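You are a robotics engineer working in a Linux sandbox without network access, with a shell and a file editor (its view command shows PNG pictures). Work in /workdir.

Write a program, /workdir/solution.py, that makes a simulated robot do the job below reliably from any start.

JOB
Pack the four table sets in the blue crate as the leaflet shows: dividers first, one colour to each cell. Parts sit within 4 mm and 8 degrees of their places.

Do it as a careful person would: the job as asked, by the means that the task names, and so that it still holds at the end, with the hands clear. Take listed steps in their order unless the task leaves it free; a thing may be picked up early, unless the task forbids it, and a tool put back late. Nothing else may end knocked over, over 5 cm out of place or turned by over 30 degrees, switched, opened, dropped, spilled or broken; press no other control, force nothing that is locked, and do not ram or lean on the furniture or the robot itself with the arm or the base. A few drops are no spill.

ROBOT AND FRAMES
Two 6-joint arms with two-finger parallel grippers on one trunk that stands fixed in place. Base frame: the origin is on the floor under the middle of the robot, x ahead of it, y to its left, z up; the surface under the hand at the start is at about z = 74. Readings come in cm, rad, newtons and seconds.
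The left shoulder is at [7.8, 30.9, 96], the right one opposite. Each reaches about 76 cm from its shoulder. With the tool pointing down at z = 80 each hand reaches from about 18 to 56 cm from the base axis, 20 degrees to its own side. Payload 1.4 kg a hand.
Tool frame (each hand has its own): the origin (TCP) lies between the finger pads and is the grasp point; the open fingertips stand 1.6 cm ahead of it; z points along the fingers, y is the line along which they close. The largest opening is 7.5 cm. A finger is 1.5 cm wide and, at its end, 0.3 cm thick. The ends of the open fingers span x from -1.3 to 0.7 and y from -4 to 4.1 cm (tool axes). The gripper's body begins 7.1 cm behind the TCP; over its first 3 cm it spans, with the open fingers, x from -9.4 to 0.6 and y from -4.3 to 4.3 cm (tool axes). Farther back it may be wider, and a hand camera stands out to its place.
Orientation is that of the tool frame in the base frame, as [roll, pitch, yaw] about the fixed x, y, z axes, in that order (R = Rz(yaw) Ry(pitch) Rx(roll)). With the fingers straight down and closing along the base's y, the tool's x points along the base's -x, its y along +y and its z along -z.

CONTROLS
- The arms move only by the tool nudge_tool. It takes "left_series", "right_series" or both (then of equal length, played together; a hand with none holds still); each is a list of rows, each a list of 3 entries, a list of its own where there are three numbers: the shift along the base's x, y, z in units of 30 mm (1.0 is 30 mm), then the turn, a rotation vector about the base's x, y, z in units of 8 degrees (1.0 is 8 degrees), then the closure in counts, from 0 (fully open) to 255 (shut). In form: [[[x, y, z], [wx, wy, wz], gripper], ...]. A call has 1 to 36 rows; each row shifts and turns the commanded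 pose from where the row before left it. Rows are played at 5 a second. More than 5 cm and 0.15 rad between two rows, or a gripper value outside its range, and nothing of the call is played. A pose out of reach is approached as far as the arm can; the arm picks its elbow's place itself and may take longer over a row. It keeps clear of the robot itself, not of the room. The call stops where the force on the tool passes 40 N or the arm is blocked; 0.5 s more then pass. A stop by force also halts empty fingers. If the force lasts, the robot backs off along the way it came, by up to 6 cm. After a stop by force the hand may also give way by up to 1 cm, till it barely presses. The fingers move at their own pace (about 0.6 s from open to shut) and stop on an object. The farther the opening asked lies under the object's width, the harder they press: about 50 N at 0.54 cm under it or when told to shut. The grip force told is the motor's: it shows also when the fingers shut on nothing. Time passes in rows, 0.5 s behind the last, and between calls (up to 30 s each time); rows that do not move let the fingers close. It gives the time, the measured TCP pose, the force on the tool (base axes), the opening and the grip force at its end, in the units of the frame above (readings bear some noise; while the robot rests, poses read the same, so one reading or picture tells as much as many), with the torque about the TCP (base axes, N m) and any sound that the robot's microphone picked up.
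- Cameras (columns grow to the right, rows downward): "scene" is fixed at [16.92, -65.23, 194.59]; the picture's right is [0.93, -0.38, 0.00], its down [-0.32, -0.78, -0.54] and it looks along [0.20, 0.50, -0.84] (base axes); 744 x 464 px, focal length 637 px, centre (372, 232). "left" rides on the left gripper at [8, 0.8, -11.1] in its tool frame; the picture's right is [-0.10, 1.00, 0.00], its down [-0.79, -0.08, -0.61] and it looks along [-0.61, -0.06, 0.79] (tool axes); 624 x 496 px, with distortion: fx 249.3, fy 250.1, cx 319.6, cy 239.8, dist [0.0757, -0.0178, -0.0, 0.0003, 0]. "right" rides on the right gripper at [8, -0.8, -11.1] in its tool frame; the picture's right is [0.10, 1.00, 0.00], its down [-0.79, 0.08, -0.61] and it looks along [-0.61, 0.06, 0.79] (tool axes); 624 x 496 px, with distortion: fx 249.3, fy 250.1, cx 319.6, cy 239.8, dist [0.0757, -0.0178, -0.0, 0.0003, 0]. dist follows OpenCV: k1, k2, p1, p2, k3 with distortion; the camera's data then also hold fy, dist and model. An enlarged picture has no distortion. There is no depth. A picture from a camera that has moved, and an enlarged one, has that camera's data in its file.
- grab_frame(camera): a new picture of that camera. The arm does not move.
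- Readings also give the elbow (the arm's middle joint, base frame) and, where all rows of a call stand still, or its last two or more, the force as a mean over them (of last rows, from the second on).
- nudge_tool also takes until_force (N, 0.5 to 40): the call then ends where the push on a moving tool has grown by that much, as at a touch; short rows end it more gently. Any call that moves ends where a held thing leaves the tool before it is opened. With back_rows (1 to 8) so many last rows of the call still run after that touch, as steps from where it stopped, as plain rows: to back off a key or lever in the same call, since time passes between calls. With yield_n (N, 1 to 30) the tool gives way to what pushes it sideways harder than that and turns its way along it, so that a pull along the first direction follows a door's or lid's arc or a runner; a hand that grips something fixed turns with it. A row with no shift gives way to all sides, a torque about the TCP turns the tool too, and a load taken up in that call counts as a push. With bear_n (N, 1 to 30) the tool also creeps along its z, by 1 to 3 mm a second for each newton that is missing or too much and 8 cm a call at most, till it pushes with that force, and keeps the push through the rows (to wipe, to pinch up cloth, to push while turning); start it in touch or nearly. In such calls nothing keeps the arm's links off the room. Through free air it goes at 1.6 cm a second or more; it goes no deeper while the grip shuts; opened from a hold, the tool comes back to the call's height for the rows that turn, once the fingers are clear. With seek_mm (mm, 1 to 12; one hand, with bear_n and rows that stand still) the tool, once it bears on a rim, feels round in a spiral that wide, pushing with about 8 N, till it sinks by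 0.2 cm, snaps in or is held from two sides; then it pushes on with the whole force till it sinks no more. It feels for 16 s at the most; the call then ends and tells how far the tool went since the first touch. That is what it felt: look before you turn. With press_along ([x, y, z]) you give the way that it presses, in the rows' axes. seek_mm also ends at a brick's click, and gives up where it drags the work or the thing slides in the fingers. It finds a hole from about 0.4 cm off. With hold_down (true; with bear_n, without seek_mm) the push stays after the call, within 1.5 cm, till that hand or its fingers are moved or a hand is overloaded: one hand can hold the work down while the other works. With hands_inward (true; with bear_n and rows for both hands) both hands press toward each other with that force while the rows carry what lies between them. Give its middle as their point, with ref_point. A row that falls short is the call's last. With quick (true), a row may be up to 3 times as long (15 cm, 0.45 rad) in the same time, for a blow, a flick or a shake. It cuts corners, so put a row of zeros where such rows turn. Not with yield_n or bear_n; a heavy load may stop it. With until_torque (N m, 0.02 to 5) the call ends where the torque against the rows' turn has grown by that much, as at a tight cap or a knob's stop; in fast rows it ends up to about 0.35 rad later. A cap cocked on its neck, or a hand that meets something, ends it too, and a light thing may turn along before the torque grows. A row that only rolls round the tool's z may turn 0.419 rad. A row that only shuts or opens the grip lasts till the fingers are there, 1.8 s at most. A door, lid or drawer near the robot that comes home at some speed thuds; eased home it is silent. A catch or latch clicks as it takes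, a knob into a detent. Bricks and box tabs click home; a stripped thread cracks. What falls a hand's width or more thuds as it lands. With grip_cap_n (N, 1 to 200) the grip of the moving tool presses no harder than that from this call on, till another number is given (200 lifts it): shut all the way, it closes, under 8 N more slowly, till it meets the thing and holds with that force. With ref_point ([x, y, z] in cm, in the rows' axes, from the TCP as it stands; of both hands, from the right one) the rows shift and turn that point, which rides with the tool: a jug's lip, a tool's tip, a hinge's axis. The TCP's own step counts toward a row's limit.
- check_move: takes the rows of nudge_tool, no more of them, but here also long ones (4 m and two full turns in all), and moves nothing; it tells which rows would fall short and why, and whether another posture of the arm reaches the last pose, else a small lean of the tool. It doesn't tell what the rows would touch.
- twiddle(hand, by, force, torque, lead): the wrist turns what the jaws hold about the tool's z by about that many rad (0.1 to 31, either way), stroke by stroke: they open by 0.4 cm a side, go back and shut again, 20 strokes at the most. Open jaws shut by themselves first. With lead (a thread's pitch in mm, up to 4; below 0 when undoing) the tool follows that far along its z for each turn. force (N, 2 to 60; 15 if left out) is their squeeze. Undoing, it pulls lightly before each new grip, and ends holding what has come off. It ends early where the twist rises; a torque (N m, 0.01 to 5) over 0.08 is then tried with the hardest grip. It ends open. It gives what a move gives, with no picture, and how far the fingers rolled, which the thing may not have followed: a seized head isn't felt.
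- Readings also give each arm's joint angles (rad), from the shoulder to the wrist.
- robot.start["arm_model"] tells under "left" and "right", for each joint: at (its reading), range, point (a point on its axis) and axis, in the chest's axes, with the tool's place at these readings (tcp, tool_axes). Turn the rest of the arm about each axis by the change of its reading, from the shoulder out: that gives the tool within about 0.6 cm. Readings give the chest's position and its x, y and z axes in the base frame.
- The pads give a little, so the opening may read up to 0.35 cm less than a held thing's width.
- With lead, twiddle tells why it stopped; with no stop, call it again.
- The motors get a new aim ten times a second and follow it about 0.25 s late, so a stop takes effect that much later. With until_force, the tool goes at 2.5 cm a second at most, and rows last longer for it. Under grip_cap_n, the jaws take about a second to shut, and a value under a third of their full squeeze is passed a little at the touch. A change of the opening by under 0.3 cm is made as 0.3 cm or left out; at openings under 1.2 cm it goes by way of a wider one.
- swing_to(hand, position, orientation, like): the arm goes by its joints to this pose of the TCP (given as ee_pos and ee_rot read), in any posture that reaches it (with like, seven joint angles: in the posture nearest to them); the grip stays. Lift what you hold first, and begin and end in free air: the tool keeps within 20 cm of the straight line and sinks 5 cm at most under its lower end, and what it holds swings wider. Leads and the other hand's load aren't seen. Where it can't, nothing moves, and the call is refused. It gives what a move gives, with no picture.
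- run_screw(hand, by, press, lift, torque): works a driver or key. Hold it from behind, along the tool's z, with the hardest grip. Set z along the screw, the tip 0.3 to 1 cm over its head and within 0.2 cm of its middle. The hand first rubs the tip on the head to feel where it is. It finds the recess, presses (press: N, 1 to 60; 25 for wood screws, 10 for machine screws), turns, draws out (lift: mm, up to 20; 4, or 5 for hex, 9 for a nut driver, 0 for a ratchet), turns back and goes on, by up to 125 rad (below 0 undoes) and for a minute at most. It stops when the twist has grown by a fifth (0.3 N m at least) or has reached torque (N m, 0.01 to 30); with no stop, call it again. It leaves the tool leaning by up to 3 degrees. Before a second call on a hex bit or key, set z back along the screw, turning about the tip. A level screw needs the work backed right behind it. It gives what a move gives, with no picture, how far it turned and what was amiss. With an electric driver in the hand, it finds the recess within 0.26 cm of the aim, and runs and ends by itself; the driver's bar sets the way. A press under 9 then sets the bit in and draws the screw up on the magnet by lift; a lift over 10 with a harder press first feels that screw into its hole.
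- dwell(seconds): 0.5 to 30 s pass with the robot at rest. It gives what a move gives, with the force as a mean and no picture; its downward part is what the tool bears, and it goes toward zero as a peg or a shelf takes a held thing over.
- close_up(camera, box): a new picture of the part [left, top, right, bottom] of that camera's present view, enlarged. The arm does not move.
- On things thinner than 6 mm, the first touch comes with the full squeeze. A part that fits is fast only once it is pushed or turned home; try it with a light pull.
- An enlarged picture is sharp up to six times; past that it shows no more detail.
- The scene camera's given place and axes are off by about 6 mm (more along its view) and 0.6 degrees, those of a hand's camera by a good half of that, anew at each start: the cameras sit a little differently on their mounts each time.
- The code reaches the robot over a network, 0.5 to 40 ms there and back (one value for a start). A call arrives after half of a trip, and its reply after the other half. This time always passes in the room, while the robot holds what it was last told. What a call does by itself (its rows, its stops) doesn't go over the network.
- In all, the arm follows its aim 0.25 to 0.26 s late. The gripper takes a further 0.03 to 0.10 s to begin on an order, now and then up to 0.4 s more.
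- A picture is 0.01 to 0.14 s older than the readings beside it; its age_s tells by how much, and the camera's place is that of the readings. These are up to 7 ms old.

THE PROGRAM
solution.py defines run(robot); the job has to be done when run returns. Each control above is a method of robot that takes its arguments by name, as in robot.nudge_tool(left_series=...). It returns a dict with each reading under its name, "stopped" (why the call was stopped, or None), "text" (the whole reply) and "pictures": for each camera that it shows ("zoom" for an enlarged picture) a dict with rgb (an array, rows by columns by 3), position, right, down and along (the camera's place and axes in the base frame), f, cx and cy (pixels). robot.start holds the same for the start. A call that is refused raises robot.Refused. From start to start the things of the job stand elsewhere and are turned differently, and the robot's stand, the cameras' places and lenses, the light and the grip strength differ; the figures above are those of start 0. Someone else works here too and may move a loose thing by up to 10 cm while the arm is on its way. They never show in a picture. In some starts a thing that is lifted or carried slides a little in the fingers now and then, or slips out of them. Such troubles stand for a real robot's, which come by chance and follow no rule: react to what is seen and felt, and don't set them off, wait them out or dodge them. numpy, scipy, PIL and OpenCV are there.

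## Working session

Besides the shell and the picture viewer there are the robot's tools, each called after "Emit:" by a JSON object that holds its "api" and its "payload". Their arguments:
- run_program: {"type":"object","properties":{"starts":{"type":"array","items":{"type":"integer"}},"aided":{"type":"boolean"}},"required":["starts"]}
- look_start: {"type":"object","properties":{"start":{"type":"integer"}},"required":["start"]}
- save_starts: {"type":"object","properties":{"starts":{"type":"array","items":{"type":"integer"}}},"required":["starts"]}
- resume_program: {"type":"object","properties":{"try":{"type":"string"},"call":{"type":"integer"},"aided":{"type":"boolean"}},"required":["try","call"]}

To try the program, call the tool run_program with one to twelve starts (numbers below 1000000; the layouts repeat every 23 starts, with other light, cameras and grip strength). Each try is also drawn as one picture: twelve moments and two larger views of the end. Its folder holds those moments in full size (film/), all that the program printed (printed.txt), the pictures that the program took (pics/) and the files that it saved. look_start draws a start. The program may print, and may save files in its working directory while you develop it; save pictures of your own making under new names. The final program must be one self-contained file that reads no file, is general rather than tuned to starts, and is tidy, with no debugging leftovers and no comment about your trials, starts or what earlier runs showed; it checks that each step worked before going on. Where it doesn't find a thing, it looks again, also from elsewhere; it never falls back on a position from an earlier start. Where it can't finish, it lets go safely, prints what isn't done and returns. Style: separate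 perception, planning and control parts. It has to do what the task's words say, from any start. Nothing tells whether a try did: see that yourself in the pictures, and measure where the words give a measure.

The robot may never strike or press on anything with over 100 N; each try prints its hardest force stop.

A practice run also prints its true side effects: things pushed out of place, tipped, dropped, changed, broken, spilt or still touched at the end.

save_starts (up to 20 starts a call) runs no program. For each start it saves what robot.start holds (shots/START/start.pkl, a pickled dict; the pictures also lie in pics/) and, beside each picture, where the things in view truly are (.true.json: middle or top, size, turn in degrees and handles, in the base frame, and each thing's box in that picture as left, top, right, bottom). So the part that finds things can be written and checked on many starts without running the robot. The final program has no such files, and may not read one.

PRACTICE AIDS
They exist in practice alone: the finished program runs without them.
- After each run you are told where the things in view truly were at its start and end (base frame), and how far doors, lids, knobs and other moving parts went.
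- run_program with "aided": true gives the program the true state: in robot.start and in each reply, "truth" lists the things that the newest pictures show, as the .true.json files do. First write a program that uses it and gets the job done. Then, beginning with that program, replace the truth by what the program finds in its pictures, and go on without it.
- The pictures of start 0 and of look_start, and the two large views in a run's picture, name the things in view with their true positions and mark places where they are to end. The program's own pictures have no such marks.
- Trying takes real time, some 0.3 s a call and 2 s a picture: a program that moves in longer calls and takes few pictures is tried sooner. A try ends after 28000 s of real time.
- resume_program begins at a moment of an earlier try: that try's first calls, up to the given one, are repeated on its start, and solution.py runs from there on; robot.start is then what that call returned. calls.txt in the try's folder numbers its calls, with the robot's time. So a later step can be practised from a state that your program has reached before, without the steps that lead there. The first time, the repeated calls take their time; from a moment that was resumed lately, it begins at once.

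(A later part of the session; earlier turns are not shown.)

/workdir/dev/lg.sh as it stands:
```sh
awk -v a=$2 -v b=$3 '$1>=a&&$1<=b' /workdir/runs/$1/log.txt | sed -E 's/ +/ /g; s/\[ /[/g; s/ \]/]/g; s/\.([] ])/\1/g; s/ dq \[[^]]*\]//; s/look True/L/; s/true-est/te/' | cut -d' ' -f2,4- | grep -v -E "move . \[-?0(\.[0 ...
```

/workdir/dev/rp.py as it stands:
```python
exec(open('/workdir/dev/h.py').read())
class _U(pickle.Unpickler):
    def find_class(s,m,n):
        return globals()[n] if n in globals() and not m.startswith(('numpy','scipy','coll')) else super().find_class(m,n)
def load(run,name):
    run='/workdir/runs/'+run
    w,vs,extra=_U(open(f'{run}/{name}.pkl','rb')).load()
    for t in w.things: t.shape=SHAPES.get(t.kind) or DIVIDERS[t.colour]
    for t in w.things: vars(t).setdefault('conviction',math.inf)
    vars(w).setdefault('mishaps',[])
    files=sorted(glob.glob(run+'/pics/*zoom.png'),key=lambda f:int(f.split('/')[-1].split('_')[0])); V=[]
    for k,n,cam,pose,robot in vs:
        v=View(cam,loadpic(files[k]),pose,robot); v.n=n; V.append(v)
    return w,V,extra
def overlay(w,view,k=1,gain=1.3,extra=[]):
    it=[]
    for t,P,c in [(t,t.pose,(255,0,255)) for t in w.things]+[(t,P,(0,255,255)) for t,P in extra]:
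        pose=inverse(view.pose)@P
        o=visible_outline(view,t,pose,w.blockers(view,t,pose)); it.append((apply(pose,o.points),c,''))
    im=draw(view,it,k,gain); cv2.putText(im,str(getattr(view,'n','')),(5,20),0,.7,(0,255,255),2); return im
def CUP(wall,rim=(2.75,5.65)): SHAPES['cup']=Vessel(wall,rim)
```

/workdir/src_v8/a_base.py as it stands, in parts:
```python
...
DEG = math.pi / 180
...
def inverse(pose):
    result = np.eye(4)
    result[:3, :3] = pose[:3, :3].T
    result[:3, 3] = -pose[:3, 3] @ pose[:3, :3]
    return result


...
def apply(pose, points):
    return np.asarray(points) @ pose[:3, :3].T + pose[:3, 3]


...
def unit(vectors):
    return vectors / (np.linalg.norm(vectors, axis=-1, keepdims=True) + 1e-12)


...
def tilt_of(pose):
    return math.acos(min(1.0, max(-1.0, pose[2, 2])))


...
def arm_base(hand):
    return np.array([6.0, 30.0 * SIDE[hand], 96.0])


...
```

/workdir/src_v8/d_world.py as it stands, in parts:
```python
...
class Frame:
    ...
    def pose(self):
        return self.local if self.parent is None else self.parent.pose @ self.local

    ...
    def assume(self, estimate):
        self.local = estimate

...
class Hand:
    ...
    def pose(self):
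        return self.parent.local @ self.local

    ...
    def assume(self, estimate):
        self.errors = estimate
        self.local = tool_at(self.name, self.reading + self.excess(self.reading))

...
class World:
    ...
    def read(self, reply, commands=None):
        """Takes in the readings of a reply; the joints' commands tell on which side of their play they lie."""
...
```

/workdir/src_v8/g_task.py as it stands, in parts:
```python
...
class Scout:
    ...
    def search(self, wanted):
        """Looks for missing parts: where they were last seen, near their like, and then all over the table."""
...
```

View /workdir/runs/028_start193/film.png

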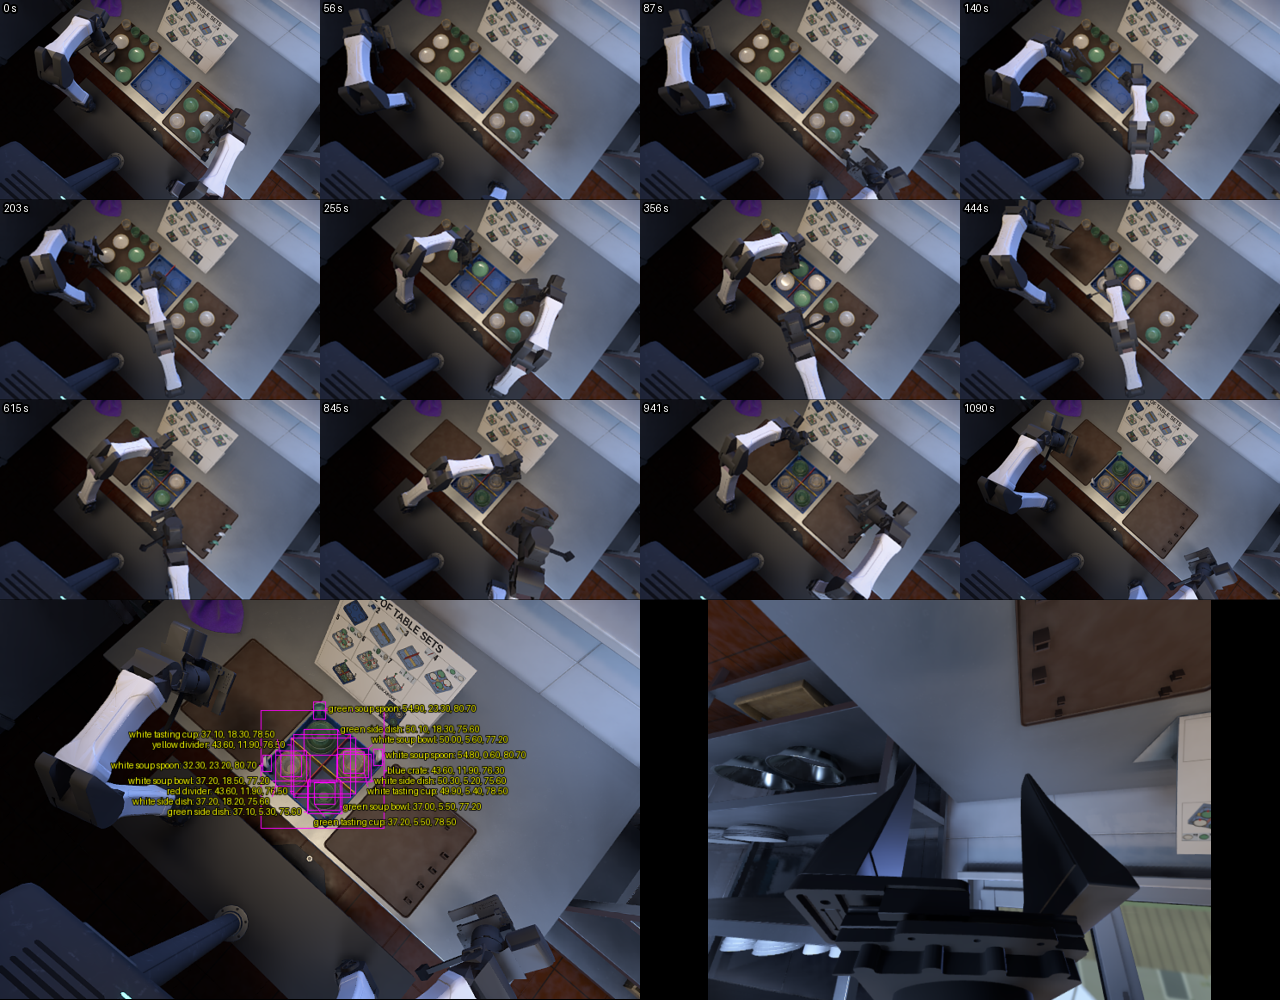

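```bash
cd /workdir && sh dev/lg.sh 028_start193 160 172 170; echo; grep -E "PICK|PUT|PLACED|SETB|FOUND" runs/028_start184/log.txt | sed -n 1,12p | cut -c1-130; echo; grep -B6 -A30 "SETBACK" runs/028_start206/log.txt | grep -v "look None" | cut -c1-160 | head -24
```

```text
160 move l [11.97 -42.3 2.75] miss [-1.1 -1.8 -2.2] F [1 0 2] 0.4
161 L l:48/50,57/58 | d [1.3 0.4 -0.7 -0.6 1.5 -0.2] 
162 move l [0.4 -0.16 -5.38] miss [-0.8 0.2 -2] F [0 0 2] 0.4
165 L s:88/88,0/0 l:49/53,56/58 r:130/134,38/54 | d [0.3 0.5 0.2 0.2 -0.1 0.1] 
166 move l [0.45 -0.01 0.07] miss [-0.7 -2.5 -0.6] F [-2 1 0] 0.4
168 move l [-0.22 0.18 -0.81] miss [-0.1 -0 0.4] F [-4 3 1] 0.4
169 grip 2.3 -> 2.3 0.1
170 move l [-0.99 -1.09 4.48] miss [1.3 1.2 1.4] F [1 -1 -4] 2.3
172 L l:62/63,68/68 r:146/164,36/38 | d [-3.6 -0.2 0 -0.1 0.1 -0] 
172 PLACED wdis2 [2.6 -2.4 0] tilt 0.2 misfit 0.89 
172 PICK gdis3 left cost 0.2 [47.42 35.57 74.38] off -0.5 tilt 33 lean -33 elbow 1.46

  45   87.0 FOUND 17 wcup0 [56.8 29.8 74.4] wdis1 [46.7 49.1 74.4] gdis2 [34.  35.7 74.4] wdis3 [34.1 49.3 74.4] gdis4 [46.4 33.4 
  52  116.8 FOUND 19 rdiv16 [ 60.  -19.1  74.4]  gspo17 [ 38.3 -31.9  74.4]  MISSING {}
  53  121.5 PICK ydiv13 right cost 0.5 [ 56.63 -19.01  74.47] off -5.5 tilt 22 lean -3 elbow 1.02
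  62  135.7 PUT ydiv13 [0.  0.  0.4] cost 1.3 elbow 0.98
  91  168.8 PLACED ydiv13 [ 0.6 -0.1  0.2] tilt 0.3 misfit 0.13 
  92  174.1 PICK rdiv16 right cost 2.0 [ 59.85 -19.08  74.42] off -2.7 tilt 35 lean -8 elbow 0.91
 102  190.8 PUT rdiv16 [0.  0.  0.4] cost 1.3 elbow 1.08
 199  321.4 PLACED rdiv16 [-0.7 -0.3 17.5] tilt 1.2 misfit 4.37 
 200  327.1 PICK rdiv16 left cost 0.0 [44.38 11.93 76.16] off 1.8 tilt 8 lean 1 elbow 1.32
 210  344.7 PUT rdiv16 [0.  0.  0.4] cost 0.1 elbow 1.38
 235  371.0 PLACED rdiv16 [ 0.7 -0.4  0.1] tilt 0.4 misfit 0.19 
 235  371.0 PICK wdis3 left cost 0.2 [34.11 49.41 74.37] off -0.5 tilt 33 lean -33 elbow 2.56

 389  665.8 look True  l:36/36,60/60 | d [ 0.1 -0.4  0.   0.  -0.  -0. ]  
 390  667.2   move l [ 0.23 -0.02  0.06] miss [ 0.7 -1.5  0.4] dq [ 1 -1  2 -9  0  2] F [0 0 1] 1.91
 391  668.6   move l [-0.07  0.13 -0.01] miss [-0.4  0.2 -0.1] dq [ 0  0 -1  2  0 -1] F [-2  1 -1] 1.91
 392  670.9   move l [-0.23  0.18 -0.73] miss [0.1 0.  1. ] dq [ 0 -2 -1  2 -1  0] F [-2  4  3] 1.91
 393  672.3   grip 0 -> 0.47 51.1
 394  675.0 TEXT stopped in row 8 (left hand): the held thing left the tool; the commanded pose is now the measured one ['stopped in row 8 (left hand): the held
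 394  675.0 SETBACK the left arm was stopped: stopped in row 8 (left hand): the held thing left the tool; the commanded pose is now the measured one
 397  680.3   move l [0.07 0.01 6.48] miss [ 1.8 -0.2 -1.9] dq [ -2   3   3 -11  -1  -2] F [-1 -1 -4] 0.0
 398  680.3 look False  l:46/46,0/52 | d [0. 0. 0. 0. 0. 0.]  
 399  687.5   move r [-15.3  -33.    -1.38] miss [ 5.8  1.4 -0.3] dq [ 29  25 -23  19  21  24] F [-1  5 -4] 7.49
 400  695.3   move l [2.89 7.25 0.86] miss [ 2.2 -1.  -0.9] dq [  2   9 -10  -2   0  -3] F [ 9 -2  0] 7.49
 402  698.1   move l [-4.44  2.03  3.89] miss [ 1.5 -1.   0.4] dq [ 2  3 -6 -3 -1  1] F [-9  0 -2] 7.49
 404  700.9   move l [-6.48 -5.43  4.37] miss [ 3.4 -0.6  1.5] dq [ -1   7 -13   0   2   3] F [7 0 2] 7.49
 406  700.9 FOUND 19 gbow18 [44.9  1.7 74.4]  MISSING {}
 407  709.0   move r [20.32 28.85 -1.27] miss [ 3.7  0.3 -0.9] dq [  9  22 -28  14  17   3] F [-7  1 -4] 7.49
 407  709.0 PICK gbow18 left cost 0.0 [44.85  1.72 74.4 ] off 0.7 tilt 15 lean 14 elbow 1.75
 409  717.7   move l [  3.84  -2.02 -18.1 ] miss [ 2.8 -2.1  1. ] dq [ 0  1 -5 -9  0  2] F [-6  5  2] 1.91
 410  717.7 look True  l:38/38,65/65 | d [ 0.1  1.3 -0.2 -0.1  0.   0. ]  
 411  720.6   move l [ 0.42 -0.13 -3.59] miss [0.9 0.5 0.3] dq [-3 -1  0 -1 -1 -6] F [-6  5  2] 1.91
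 412  720.6 look True  l:39/39,60/60 | d [ 1.3 -0.5 -0.   0.   0.   0. ]  
 413  722.1   move l [ 0.3  -0.08  0.08] miss [ 1.1 -0.9  0.4] dq [ 0 -1  1 -7 -1 -1] F [-2  0  1] 1.91
 414  723.5   move l [-0.12  0.07 -0.03] miss [ 0.5 -0.2  0.2] dq [ 0  0 -1 -1  2  1] F [-2  1  0] 1.91
 415  725.4   move l [-0.19  0.16 -0.59] miss [-0.8  0.5 -1.5] dq [ 0  3  0  2  0 -1] F [-4  3  1] 1.91
 416  726.8   grip 0 -> 0.43 51.1
```

```bash
cd /workdir && sh dev/lg.sh 028_start184 103 199 190
```

```text
103 move r [-17.28 33.98 0.45] miss [-2.1 -2.3 -5.1] F [0 -2 2] 0.21
105 L l:113/120,130/139 r:96/104,25/38 | d [-0.5 -0.1 1.1 0 0 -0.1] [12.8 -0.7 1.82 -12.59 -0.44 2.17]
106 move r [-0.18 0.57 -0.8] miss [-0.1 0.4 -0.8] F [6 10 -1] 0.21
109 L s:105/106,102/107 l:117/122,122/140 r:91/103,22/37 | d [0.2 -0.1 -0.1 0 0 0] [12.81 0.03 1.97 -12.53 -0.04 0.26]
111 move r [-0.16 -0.23 -1.12] miss [0.3 1.6 0.1] F [0 2 3] 0.21
114 L s:106/108,103/107 l:119/129,111/134 r:93/99,27/36 | d [0 -0 -0.1 0 0 -0] [12.74 -0.23 0.91 -12.62 -0.03 -0.66]
115 move r [-0.18 0.1 -0.33] miss [0.6 0.4 0.4] F [6 8 -2] 0.21
117 move r [-0.17 -0.25 -1.08] miss [2.8 2.3 5.2] F [-5 -9 3] 0.21
118 move r [-0.14 -0.2 -0.85] miss [3.7 1.4 6] F [-4 -6 4] 0.21
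119 move r [-0.3 0.12 -3.56] miss [14 0.2 23.5] F [-9 -11 7] 0.21
122 L s:104/106,100/108 l:119/132,103/119 r:84/90,25/34 | d [2.4 0 1.4 -0 -4.4 0.1] [14.19 -0.02 0.25 -10.87 0.32 -3.88]
123 move r [-1.46 -0.25 1.91] miss [7.9 1 2.5] F [0 -1 -5] 0.21
124 move r [-0.78 -0.11 -0.3] miss [6.8 1.3 1.6] F [1 0 -2] 0.21
125 move r [-0.92 -0.12 -0.34] miss [8.4 1.3 4.6] F [-2 -5 -4] 0.21
126 move r [-0.8 -0.1 -0.29] miss [8 0.9 2.9] F [2 1 -3] 0.21
127 move r [-0.79 -0.11 -0.29] miss [8.2 0.8 2.6] F [0 -2 -3] 0.21
128 move r [-0.82 -0.11 -0.29] miss [8.2 1.1 2.8] F [2 1 -1] 0.21
129 move r [-0.82 -0.13 -0.29] miss [8.2 1 2.9] F [0 -1 -1] 0.21
130 move r [-0.81 -0.12 -0.28] miss [8.4 1 2.7] F [4 5 -2] 0.21
131 move r [-0.83 -0.14 -0.29] miss [8.5 1.3 2.5] F [2 2 -3] 0.21
132 move r [-0.83 -0.14 -0.28] miss [8.3 1.2 2.8] F [0 -2 -2] 0.21
133 move r [-0.83 -0.13 -0.28] miss [8.3 1.3 2.9] F [3 2 0] 0.21
134 move r [-0.82 -0.13 -0.28] miss [8.3 1.2 2.8] F [2 2 -1] 0.21
135 move r [-0.83 -0.13 -0.28] miss [8.3 1.2 2.9] F [2 3 -2] 0.21
136 move r [-0.83 -0.13 -0.28] miss [8.2 1.3 2.9] F [3 2 -1] 0.21
137 move r [-0.82 -0.12 -0.27] miss [8.2 1.2 2.7] F [2 3 -1] 0.21
138 move r [-0.82 -0.13 -0.27] miss [8.4 1.3 2.7] F [3 3 -1] 0.21
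139 move r [-0.84 -0.14 -0.28] miss [8.3 1.4 2.8] F [2 2 -1] 0.21
140 move r [-0.14 -0.18 -0.84] miss [2 1.2 7.2] F [-5 -8 4] 0.21
141 move r [-0.15 -0.21 -0.94] miss [4.4 2.3 7.2] F [-8 -10 3] 0.21
142 move r [-1.07 0.29 -4.18] miss [14.6 2 26.1] F [-7 -14 7] 0.21
145 L s:97/99,97/102 l:131/142,106/123 r:81/87,29/33 | d [3 0 1.7 0 -4.9 -0.1] [14.46 -0.04 0.29 -10.62 0.35 -3.73]
146 move r [-1.74 -0.23 1.81] miss [9 1.1 2.6] F [2 0 -4] 0.21
147 move r [-0.82 -0.11 -0.25] miss [7.8 0.8 2.1] F [1 -1 -2] 0.21
148 move r [-0.78 -0.1 -0.23] miss [7.8 0.3 2.1] F [-3 -5 -3] 0.21
149 move r [-0.78 -0.07 -0.22] miss [7.8 0.3 2.4] F [-2 -4 -3] 0.21
150 move r [-0.77 -0.04 -0.22] miss [8 0.3 2.1] F [1 0 -3] 0.21
151 move r [-0.8 -0.06 -0.22] miss [8.1 0.6 2.2] F [3 4 -2] 0.21
152 move r [-0.81 -0.09 -0.22] miss [8.1 0.8 2.1] F [1 0 -3] 0.21
153 move r [-0.81 -0.09 -0.22] miss [8.2 0.8 2.2] F [2 1 -2] 0.21
154 move r [-0.82 -0.1 -0.22] miss [8.2 0.9 2.1] F [1 1 -1] 0.21
155 move r [-0.04 -0.06 -0.27] miss [1 0.1 2] F [-2 -3 2] 0.21
156 move r [-0.07 -0.09 -0.43] miss [0.8 1.1 1.2] F [-4 -7 2] 0.21
157 move r [-0.91 -0.15 -0.25] miss [8.3 1.8 2.3] F [-2 -4 -1] 0.21
158 move r [-0.86 -0.17 -0.23] miss [8.5 1.6 2] F [0 -1 0] 0.21
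159 move r [-0.85 -0.2 -0.22] miss [8.6 1.3 3.4] F [-7 -12 0] 0.21
160 move r [-0.83 -0.13 -0.21] miss [8.3 1.3 2.1] F [-4 -7 0] 0.21
161 move r [-0.83 -0.14 -0.21] miss [8.3 1.4 2.1] F [-4 -6 -1] 0.21
162 move r [-0.83 -0.15 -0.21] miss [8.5 1.4 2.2] F [-1 -2 1] 0.21
163 move r [-0.85 -0.14 -0.21] miss [8.4 1.6 2.1] F [-1 -1 0] 0.21
164 move r [-0.83 -0.15 -0.21] miss [8.4 1.4 2.1] F [-1 -1 1] 0.21
165 move r [-0.15 -0.2 -0.91] miss [3.4 1.6 7.6] F [-10 -11 3] 0.21
166 move r [-0.15 -0.19 -0.88] miss [3.3 2.3 7.6] F [-5 -8 4] 0.21
167 move r [-1.04 0.2 -3.95] miss [12 1.6 24.8] F [-9 -14 6] 0.21
170 L s:94/96,87/95 l:134/144,108/120 r:74/84,30/32 | d [2.8 0.1 2.5 0.1 -5.6 -0.1] [14.18 -0.01 0.26 -10.87 0.31 -3.89]
171 move r [-1.46 -0.25 1.91] miss [9.4 -0.1 -7.8] F [-8 -14 -1] 0.21
172 move r [-0.87 -0.25 -0.17] miss [8.1 1.9 2.8] F [-6 -9 0] 0.21
173 move r [-0.97 -0.12 -0.17] miss [6.6 0.8 4] F [-6 -9 1] 0.21
174 move r [-0.59 -0.03 -0.09] miss [5.4 0.2 1.7] F [4 4 1] 0.21
175 move r [-0.52 -0.01 -0.08] miss [5.2 0.2 0.8] F [6 7 2] 0.21
176 move r [-0.52 -0.02 -0.08] miss [5.1 0.1 0.7] F [0 0 1] 0.21
177 move r [-0.51 -0.02 -0.08] miss [5 0.2 0.8] F [0 0 2] 0.21
178 move r [-0.49 -0.02 -0.08] miss [5 0.1 0.7] F [1 0 1] 0.21
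179 move r [-0.52 -0.01 -0.08] miss [5 0.3 0.9] F [2 2 2] 0.21
180 move r [-0.44 0 -0.07] miss [2.7 -0.1 2] F [-5 -7 1] 0.21
188 move r [-0.13 -0.16 -0.73] miss [2.2 1.3 -1.6] F [-2 -1 3] 0.21
189 move r [-0.04 0.21 -3.19] miss [3.2 -1.5 7.5] F [-3 -4 4] 0.21
192 L s:96/97,53/66 l:149/154,67/89 r:74/77,33/33 | d [0.2 0 0.2 -0 -0.4 0.1] [12.79 0.03 -3.93 -12.61 0.03 -4.22]
193 grip 1.8 -> 1.81 0.0
194 move r [0.67 -0.8 4.31] miss [-13.7 -4 -28.6] F [3 7 -3] 1.83
196 look False l:142/158,0/98 r:71/82,74/92 | d [0.1 1.8 0.1 -1.9 -0.3 -0.2] [12.71 0.13 -4.12 -12.69 0.22 -4.25]
199 L s:97/99,50/52 l:140/150,80/108 r:72/81,72/106 | d [-0.8 -2.7 17.3 2.5 1.4 0.3] [12.62 -0.02 -2.69 -12.78 -0.05 -2.21]
199 PLACED rdiv16 [-0.7 -0.3 17.5] tilt 1.2 misfit 4.37 
```

```bash
cd /workdir && awk '$1>=110 && $1<=119' runs/028_start184/log.txt | cut -c1-150; for r in runs/025_* runs/028_*; do echo -n "${r#runs/} "; awk '/PUT .div/{s=$1;p=1;o=""} p&&/look/{n=split($0,a,"["); gsub(/ +/," ",a[n]); split(a[n],b," "); o=o sprintf(" (%.1f %.1f)",b[3],b[6])} /PLACED .div/{printf "| %d:%s ",$1-s,o;p=0}' $r/log.txt | cut -c1-230; echo; done | grep -v '^$'
```

```text
 110  201.3   move r [0.07 0.07 0.04] miss [-0.4 -0.8 -0.7] dq [0 1 0 4 1 4] F [2 2 0] 0.21
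 111  204.2   move r [-0.16 -0.23 -1.12] miss [0.3 1.6 0.1] dq [ 1 -1  2 -8  0  7] F [0 2 3] 0.21
 114  204.2 look True  s:106/108,103/107 l:119/129,111/134 r:93/99,27/36 | d [ 0.  -0.  -0.1  0.   0.  -0. ]  [ 12.74  -0.23   0.91 -12.62  -0.03  -0.
 115  207.3   move r [-0.18  0.1  -0.33] miss [0.6 0.4 0.4] dq [ -1   4 -11   9  -3   1] F [ 6  8 -2] 0.21
 116  208.6   move r [-0.02  0.07 -0.  ] miss [ 0.9 -0.3 -0.1] dq [-2  0  1 -3 -2 -4] F [ 3  5 -1] 0.21
 117  211.5   move r [-0.17 -0.25 -1.08] miss [2.8 2.3 5.2] dq [  1  -8   0 -11  10   0] F [-5 -9  3] 0.21
 118  213.2   move r [-0.14 -0.2  -0.85] miss [3.7 1.4 6. ] dq [-1 -9  0 -9 11  0] F [-4 -6  4] 0.21
 119  216.3   move r [-0.3   0.12 -3.56] miss [14.   0.2 23.5] dq [  1 -30 -11  -6  73  -7] F [ -9 -11   7] 0.21
025_start145 | 27: (1.8 2.2) (2.0 0.4) (1.2 -0.6) (-4.0 -4.3) (-4.1 -4.2) | 26: (2.3 2.3) (2.1 0.6) (0.3 -0.7) (-4.1 -4.2) (-4.2 -4.2) 
025_start149 | 44: (2.1 2.3) (1.9 0.3) (0.9 -0.7) (-3.9 -4.2) (-4.1 -4.2) | 29: (-0.3 2.7) (1.9 0.4) (0.8 -0.5) (-4.2 -4.3) (-4.1 -4.3) 
025_start156 | 27: (2.5 2.4) (2.0 0.5) (0.8 -0.5) (-4.1 -4.3) (-4.2 -4.2) | 31: (-0.5 3.3) (2.0 0.4) (0.7 -0.6) (-4.0 -4.3) (-4.2 -4.2) 
025_start159 | 41: (2.4 2.1) (2.3 0.7) (0.8 -0.8) (0.3 -4.1) (-4.0 -4.1) (-4.1 -4.3) | 26: (2.3 2.7) (2.3 0.7) (0.2 -0.7) (-4.1 -4.2) (-4.2 -4.2) 
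028_start184 | 29: (2.5 2.1) (1.8 0.3) (0.7 -0.6) (-4.1 -4.1) (-4.2 -4.2) | 97: (1.8 2.2) (2.0 0.3) (0.9 -0.7) (0.2 -3.9) (0.3 -3.7) (0.3 -3.9) (-3.9 -4.2) (-4.1 -4.2) (-2.7 -2.2) | 25: (2.3 2.2) (2.2 0.6) (0.6 -0.6) (-4.0 -4.2) (-4.2 -4.2) 
028_start187 | 29: (2.9 2.5) (2.0 0.5) (0.6 -0.6) (-4.0 -4.2) (-4.2 -4.2) | 32: (1.7 3.2) (2.2 0.5) (1.1 -0.7) (-3.4 -4.1) (-4.2 -4.2) 
028_start189 | 91: (2.5 2.5) (2.2 0.6) (1.8 0.0) (2.1 0.4) (1.7 0.0) (2.2 0.6) (1.2 -0.6) (0.2 -4.2) (0.1 -4.3) (0.1 -4.2) (-4.2 -4.2) (-4.2 -4.1) | 27: (2.0 2.2) (2.2 0.7) (0.4 -0.7) (-4.1 -4.2) (-4.2 -4.2) 
028_start193 | 29: (1.3 2.5) (2.3 0.7) (-0.1 -0.7) (-4.1 -4.2) (-4.1 -4.3) | 31: (2.2 2.5) (2.2 0.6) (0.6 -0.9) (-4.0 -4.2) (-4.2 -4.2) 
028_start199 | 27: (3.2 2.4) (2.3 0.5) (0.9 -0.7) (-4.1 -4.2) (-4.2 -4.2) | 26: (2.5 2.4) (2.0 0.4) (0.3 -0.7) (-4.1 -4.2) (-4.2 -4.2) 
028_start201 | 27: (1.6 1.9) (1.8 0.2) (1.0 -0.8) (-4.1 -4.2) (-4.2 -4.2) | 44: (2.2 2.2) (1.9 0.4) (0.4 -0.7) (0.2 -2.7) (-4.1 -4.2) (-4.1 -4.3) 
028_start203 | 25: (2.2 2.5) (1.8 0.1) (0.4 -0.8) (-3.9 -4.1) (-4.2 -4.2) | 28: (2.2 2.4) (1.9 0.4) (0.6 -0.5) (-4.1 -4.2) (-4.2 -4.2) 
028_start206 | 42: (2.2 1.9) (1.7 -0.0) (1.2 -0.1) (2.0 0.2) (1.0 -1.1) (-4.2 -4.3) (-4.2 -4.2) | 24: (1.8 2.4) (1.8 0.3) (0.1 -0.9) (-4.1 -4.2) (-4.2 -4.2) 
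```

```bash
cd /workdir && awk '/PUT ydiv/{p=1} p{print} /PLACED ydiv/{exit}' runs/028_start189/log.txt | sed -E 's/ +/ /g; s/look True.*\| d \[[^]]*\]/L/; s/dq \[[^]]*\] //; s/\[ /[/g' | cut -d' ' -f2,4- | cut -c1-80 | awk 'NR<=52' | paste - - | column -t -s$'\t'
```

```text
bash: column: command not found
```

```bash
cd /workdir && cat > dev/dv.sh <<'E'
# dv.sh run colour-initial from to
awk "/PUT $2div/{p=1} p{print} /PLACED $2div/{exit}" runs/$1/log.txt | sed -E 's/ +/ /g; s/look True.*\| d \[[^]]*\]/L/; s/dq \[[^]]*\] //; s/\[ /[/g; s/ \]/]/g; s/move //; s/ 0\.[0-9]+$//' | cut -d' ' -f2,4- | cut -c1-80 | sed -n "$3,$4p"
E
sh dev/dv.sh 028_start189 y 1 48; echo; sh dev/dv.sh 028_start201 r 7 24; echo; sh dev/dv.sh 025_start159 y 7 18
```

```text
76 PUT ydiv5 [0. 0. 0.4] cost 1.1 elbow 1.53
77 l [10.7 23.21 -10.49] miss [-0.7 2.5 0.4] F [-10 -1 -1]
79 L [-0.15 -12.65 2.49 -0.01 12.75 2.51]
80 l [-0.04 0.02 -1.68] miss [-0.5 0.8 0.1] F [1 -1 2]
83 L [-0.06 -12.7 2.21 -0.15 12.65 0.57]
84 l [0.32 -0.12 0.01] miss [-0.5 0. -0.4] F [-2 0 2]
85 l [-0.42 0.01 -1.31] miss [3. 0.2 8.4] F [-3 -1 5]
86 l [-0.28 0.01 -0.84] miss [2.8 0.1 7.7] F [-7 -1 7]
89 L [0.05 -12.8 1.8 0.15 12.54 0.03]
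90 l [-0.16 -0.06 0.48] miss [-0.6 0.6 1.3] F [9 0 -2]
93 L [-0.04 -12.74 2.09 -0.16 12.61 0.41]
94 l [0.27 -0.09 0.01] miss [-0.2 0.2 -0.6] F [3 0 -1]
95 l [0.06 -0.02 0.] miss [0.4 0.1 -0.1] F [2 -1 0]
96 l [-0.05 -0.02 -0.] miss [0.2 0.7 -0.] F [2 -1 0]
97 l [-0.36 0.01 -1.13] miss [2.4 0.2 6.8] F [1 0 5]
98 l [-0.29 0.01 -0.88] miss [2.6 0.1 8.1] F [-7 -1 6]
101 L [0.12 -12.75 1.73 0.14 12.59 0.03]
102 l [-0.14 -0.1 0.48] miss [1.5 0.2 3.] F [0 -1 -4]
105 L [0.11 -12.74 2.25 0.07 12.61 0.57]
106 l [0.14 -0.09 0.] miss [-1.1 -0.2 -0.5] F [-2 0 -2]
107 l [0.15 0.01 0.01] miss [0.1 -0.6 0.] F [0 1 -2]
108 l [-0.42 0.01 -1.33] miss [1. 0.7 0.6] F [-7 0 1]
111 L [-0.08 -12.85 1.23 -0.04 12.49 -0.55]
112 l [-0.03 0.27 -0.45] miss [0.5 0.4 0.7] F [10 0 -1]
113 l [0.14 -0.01 0.01] miss [-0.9 -0.7 -0.9] F [1 0 -1]
114 l [0.08 0.04 0.01] miss [-0.7 -0.5 0.] F [1 1 0]
115 l [-0.44 0.01 -1.22] miss [3.2 -1.5 5.5] F [-4 0 2]
116 l [-0.37 0.01 -0.99] miss [3.7 -2.4 4.5] F [-5 1 4]
117 l [-0.1 0.06 -2.75] miss [2. -3.4 13.] F [5 2 10]
120 L [0.27 -13.14 0.17 0.1 11.87 -4.25]
121 l [-0.09 0.39 2.76] miss [0.8 -0.6 3.4] F [2 1 -4]
122 l [0.18 0.02 0.02] miss [-1.2 0.2 -0.5] F [3 0 -2]
123 l [0.16 -0.02 0.01] miss [-1.6 0. -0.1] F [-3 1 -1]
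124 l [0.16 -0.02 0.01] miss [-1.5 0.1 -0.1] F [2 0 -1]
125 l [-0.14 0.01 -0.42] miss [0.3 -0.3 1.1] F [-7 1 0]
126 l [-0.12 0.01 -0.34] miss [1.1 -0.1 2.3] F [-6 1 2]
127 l [0.15 0.01 0.01] miss [-0.8 0.8 0.4] F [-4 0 1]
128 l [0.13 -0.07 -0.01] miss [-1.3 -0.4 -0.2] F [-2 1 1]
129 l [0.08 0. 0.01] miss [-0.8 0.1 -0.1] F [-3 1 1]
130 l [0.07 0. 0.] miss [-0.6 0.3 -0.2] F [-5 2 0]
131 l [-0.46 0.04 -1.27] miss [3.6 -2.9 6.3] F [-8 1 3]
132 l [-0.36 0.03 -0.97] miss [3.6 -1.1 5.3] F [-4 1 3]
133 l [-0.12 0. -2.77] miss [1.9 -2.5 12.8] F [4 1 9]
136 L [0.36 -13.16 0.13 0.11 11.86 -4.27]
137 l [-0.12 0.39 2.76] miss [-0.1 -1.2 1.6] F [-1 1 -4]
138 l [0.13 0.07 0.03] miss [-0.5 0.3 -0.4] F [-4 1 -2]
139 l [-0.08 0.01 -0.23] miss [-0.1 -0. -0.4] F [-8 1 1]
140 l [-0.07 0.01 -0.19] miss [0.9 -0.3 1.9] F [-4 0 2]

140 l [0.17 -0.11 0.04] miss [0.1 -1.5 0.1] F [2 -1 0]
141 l [-0. 0.17 -0.01] miss [-2.1 0.8 -0.6] F [4 -1 0]
142 l [0.17 -0.05 0.04] miss [-1.4 0. -0.2] F [3 -1 0]
143 l [0.2 0.03 0.05] miss [-1.8 0.2 -0.4] F [2 0 0]
144 l [0.18 -0.02 0.04] miss [-0.1 0.4 -0.2] F [2 -1 1]
145 l [-0.45 0.17 -1.35] miss [0.8 -0.8 0.5] F [-2 1 2]
148 L [12.63 0.3 0.41 -12.75 0.06 -0.72]
149 l [-0.13 -0.14 -0.15] miss [1.2 0.1 1.] F [7 -2 -1]
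150 l [0.05 -0.16 0.01] miss [-0.5 1. -0.3] F [3 -1 0]
151 l [0.04 -0.12 0.01] miss [-0.2 0.8 -0.1] F [4 -1 0]
152 l [-0.08 0.03 -0.22] miss [0.3 -0. 1.3] F [-1 1 3]
153 l [-0.08 0.03 -0.23] miss [1. -0.4 1.5] F [0 0 3]
154 l [-0.36 0.14 -0.99] miss [4.2 -1.9 6.] F [-2 0 4]
155 l [-0.27 0.11 -0.73] miss [3.4 -0.5 4.1] F [-4 2 6]
156 l [0.02 -0.13 -3.35] miss [0.1 1.5 27.] F [-15 4 19]
159 L [12.75 -0.18 0.21 -12.48 0.03 -2.73]
160 l [-0.09 0.1 1.37] miss [0.6 0.1 0.1] F [-1 0 0]
161 l [0.09 -0.06 0.01] miss [-1. -0.3 -0.4] F [1 -1 0]

84 l [-0.52 -0.07 -1.44] miss [1.9 0.5 -0.] F [-3 -2 2]
87 L [-0.08 -12.81 0.83 -0.07 12.54 -0.75]
88 l [0.01 0.25 -0.24] miss [0.4 -1. 0.5] F [8 0 -1]
89 l [0.18 0.1 -0.02] miss [-2.1 -0.7 -0.3] F [0 0 2]
90 l [0.16 0.11 -0.02] miss [-0.6 -1.5 0.1] F [3 0 1]
91 l [-0.17 -0.02 -0.42] miss [1. -0.4 1.9] F [-1 -1 2]
92 l [0.03 0.19 -0.03] miss [-0.3 -1.4 0.1] F [2 1 1]
93 l [-0.59 -0.08 -1.41] miss [4.9 -3.6 6.7] F [-3 -1 4]
94 l [-0.54 -0.08 -1.23] miss [4.9 -3.9 5.1] F [-4 0 4]
95 l [0.05 0.58 -2.43] miss [0.4 -8. 17.3] F [2 4 14]
98 L [0.1 -13.82 0.35 -0.12 11.18 -4.12]
99 l [0.1 1.1 2.37] miss [-0.7 -1.8 -0.7] F [0 0 0]
```

```bash
cd /workdir && cat > dev/t41.py <<'E'
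# placement errors of the vessels, in tool and radial axes
exec(open('/workdir/dev/rp.py').read())
import re
R=[]
for run in sorted(sum([glob.glob('/workdir/runs/'+a) for a in sys.argv[1:]],[])):
    L=open(run+'/log.txt').read().split('\n')
    for i,l in enumerate(L):
        m=re.search(r'PLACED .(dis|bow|cup)\d+ \[([^]]*)\]',l)
        if not m: continue
        e=np.array(m[2].split(),float); j=max(k for k in range(i) if '  grip' in L[k]); k=max(k for k in range(j) if ' look ' in L[k])
        put=max(k for k in range(i) if ' PUT ' in L[k])
        if '6.4' not in L[put].split('cost')[0]: continue
        w,vs,_=_U(open(f'{run}/w%03d.pkl'%int(L[k].split()[0]),'rb')).load(); t=next(t for t in w.things if t.holder); h=t.holder
        ev=[x for x in pickle.load(open(run+'/events.pkl','rb'))[1] if x[1]<int(L[j].split()[0]) and x[2]==h.name][-1]
        h.reading=ev[6]; h.assume(h.errors); p=apply(inverse(w.crate.pose),t.pose[:3,3])[:2]; pre=(p-np.sign(p)*6.475)*10
        T=h.pose; rad=unit((T[:3,3]-arm_base(h.name))[:2]); out=unit((T[:3,3]-t.pose[:3,3])[:2]) if m[1]!='cup' else unit(T[:2,1]); x=unit(np.cross(T[:3,1],T[:3,2]*0-Z)[:2])
        R.append((m[1],h.name[0],180-tilt_of(t.grasp.holding)/DEG,e[:2]@x,e[:2]@out,e[:2]@rad,e[:2]@[-rad[1],rad[0]],pre@x,pre@out,pre@rad,np.linalg.norm(e[:2]),np.linalg.norm(e[:2]-pre)))
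for k in ('dis','bow','cup'):
    A=np.array([r[2:] for r in R if r[0]==k]); print(k,len(A),'tilt,toolx,out,rad,tan | pre x,out,rad | norm, vs pre'); print('  mean',A.mean(0)); print('  sd  ',A.std(0)); print('  corr',[round(np.corrcoef(A[:,a],A[:,b])[0,1],2) for a,b in ((1,5),(2,6),(3,7),(0,1))],'worst',np.sort(A[:,8])[-8:].round(1))
E
python3 dev/t41.py '025_*' '028_*'
```

```text
dis 48 tilt,toolx,out,rad,tan | pre x,out,rad | norm, vs pre
  mean [33.33 -0.32 -0.03  0.3   0.14 -0.98 -1.13  1.34  1.1   1.69]
  sd   [0.   1.03 0.7  0.82 0.96 1.24 1.1  1.22 0.7  0.98]
  corr [np.float64(0.42), np.float64(0.56), np.float64(0.33), np.float64(nan)] worst [1.6 1.7 1.8 1.9 2.2 2.4 3.1 3.5]
bow 50 tilt,toolx,out,rad,tan | pre x,out,rad | norm, vs pre
  mean [16.02 -0.36 -0.74  0.66 -0.07 -1.08 -1.6   1.44  1.32  1.82]
  sd   [4.22 0.97 0.94 1.15 0.82 1.46 1.52 1.76 0.82 1.12]
  corr [np.float64(0.5), np.float64(0.37), np.float64(0.59), np.float64(0.17)] worst [2.  2.1 2.1 2.1 2.3 2.3 3.5 4.6]
cup 53 tilt,toolx,out,rad,tan | pre x,out,rad | norm, vs pre
  mean [26.58 -0.76  0.16  0.69  0.12 -1.03  0.29  0.73  1.63  1.53]
  sd   [11.61  1.09  1.31  1.09  1.36  1.1   0.92  1.14  0.92  0.79]
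  corr [np.float64(0.29), np.float64(0.57), np.float64(0.48), np.float64(0.39)] worst [2.8 2.9 2.9 3.1 3.3 3.5 4.  4.2]
numpy/lib/_function_base_impl.py:3065: RuntimeWarning: invalid value encountered in divide
  c /= stddev[:, None]
numpy/lib/_function_base_impl.py:3066: RuntimeWarning: invalid value encountered in divide
  c /= stddev[None, :]
```

```bash
cd /workdir && for a in '028_*' '025_*' '02[34]_*'; do python3 dev/t41.py "$a" 2>/dev/null | grep -v corr | cut -c1-80; done
```

```text
dis 32 tilt,toolx,out,rad,tan | pre x,out,rad | norm, vs pre
  mean [33.33 -0.36 -0.01  0.32  0.17 -0.74 -1.09  1.13  1.19  1.59]
  sd   [0.   1.15 0.72 0.97 0.95 1.13 0.82 0.98 0.75 0.71]
bow 33 tilt,toolx,out,rad,tan | pre x,out,rad | norm, vs pre
  mean [16.62 -0.25 -0.88  0.63  0.   -0.87 -1.76  1.34  1.36  1.82]
  sd   [5.09 0.94 0.93 1.2  0.82 1.2  1.44 1.57 0.81 1.13]
cup 35 tilt,toolx,out,rad,tan | pre x,out,rad | norm, vs pre
  mean [26.46 -0.88  0.08  0.75 -0.15 -1.15  0.26  0.77  1.64  1.59]
  sd   [9.99 1.   1.26 1.13 1.23 1.07 0.89 1.21 0.83 0.85]
dis 16 tilt,toolx,out,rad,tan | pre x,out,rad | norm, vs pre
  mean [33.33 -0.23 -0.08  0.27  0.08 -1.47 -1.2   1.75  0.92  1.88]
  sd   [0.   0.73 0.67 0.37 0.95 1.3  1.52 1.52 0.53 1.35]
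bow 17 tilt,toolx,out,rad,tan | pre x,out,rad | norm, vs pre
  mean [14.85 -0.58 -0.47  0.73 -0.21 -1.48 -1.27  1.65  1.25  1.82]
  sd   [0.   1.   0.9  1.04 0.79 1.79 1.61 2.08 0.84 1.12]
cup 18 tilt,toolx,out,rad,tan | pre x,out,rad | norm, vs pre
  mean [26.83 -0.52  0.3   0.57  0.64 -0.79  0.36  0.64  1.63  1.43]
  sd   [14.23  1.22  1.39  0.99  1.44  1.11  0.97  0.96  1.07  0.65]
dis 22 tilt,toolx,out,rad,tan | pre x,out,rad | norm, vs pre
  mean [33.33  0.24  0.27 -0.18 -0.17 -0.34 -0.84  0.9   1.18  2.56]
  sd   [0.   1.19 0.82 1.05 1.01 2.59 2.61 2.86 0.87 1.92]
bow 21 tilt,toolx,out,rad,tan | pre x,out,rad | norm, vs pre
  mean [16.24 -0.58 -0.66  0.95  0.3  -1.41 -1.72  1.92  1.41  1.85]
  sd   [4.57 1.   0.84 0.85 0.82 1.19 1.35 1.38 0.62 1.4 ]
cup 25 tilt,toolx,out,rad,tan | pre x,out,rad | norm, vs pre
  mean [26.96 -0.4   0.19  0.55 -0.5  -0.11  0.42  0.3   1.62  2.78]
  sd   [12.52  1.51  1.36  1.51  1.22  2.76  0.94  2.21  1.3   2.02]
```

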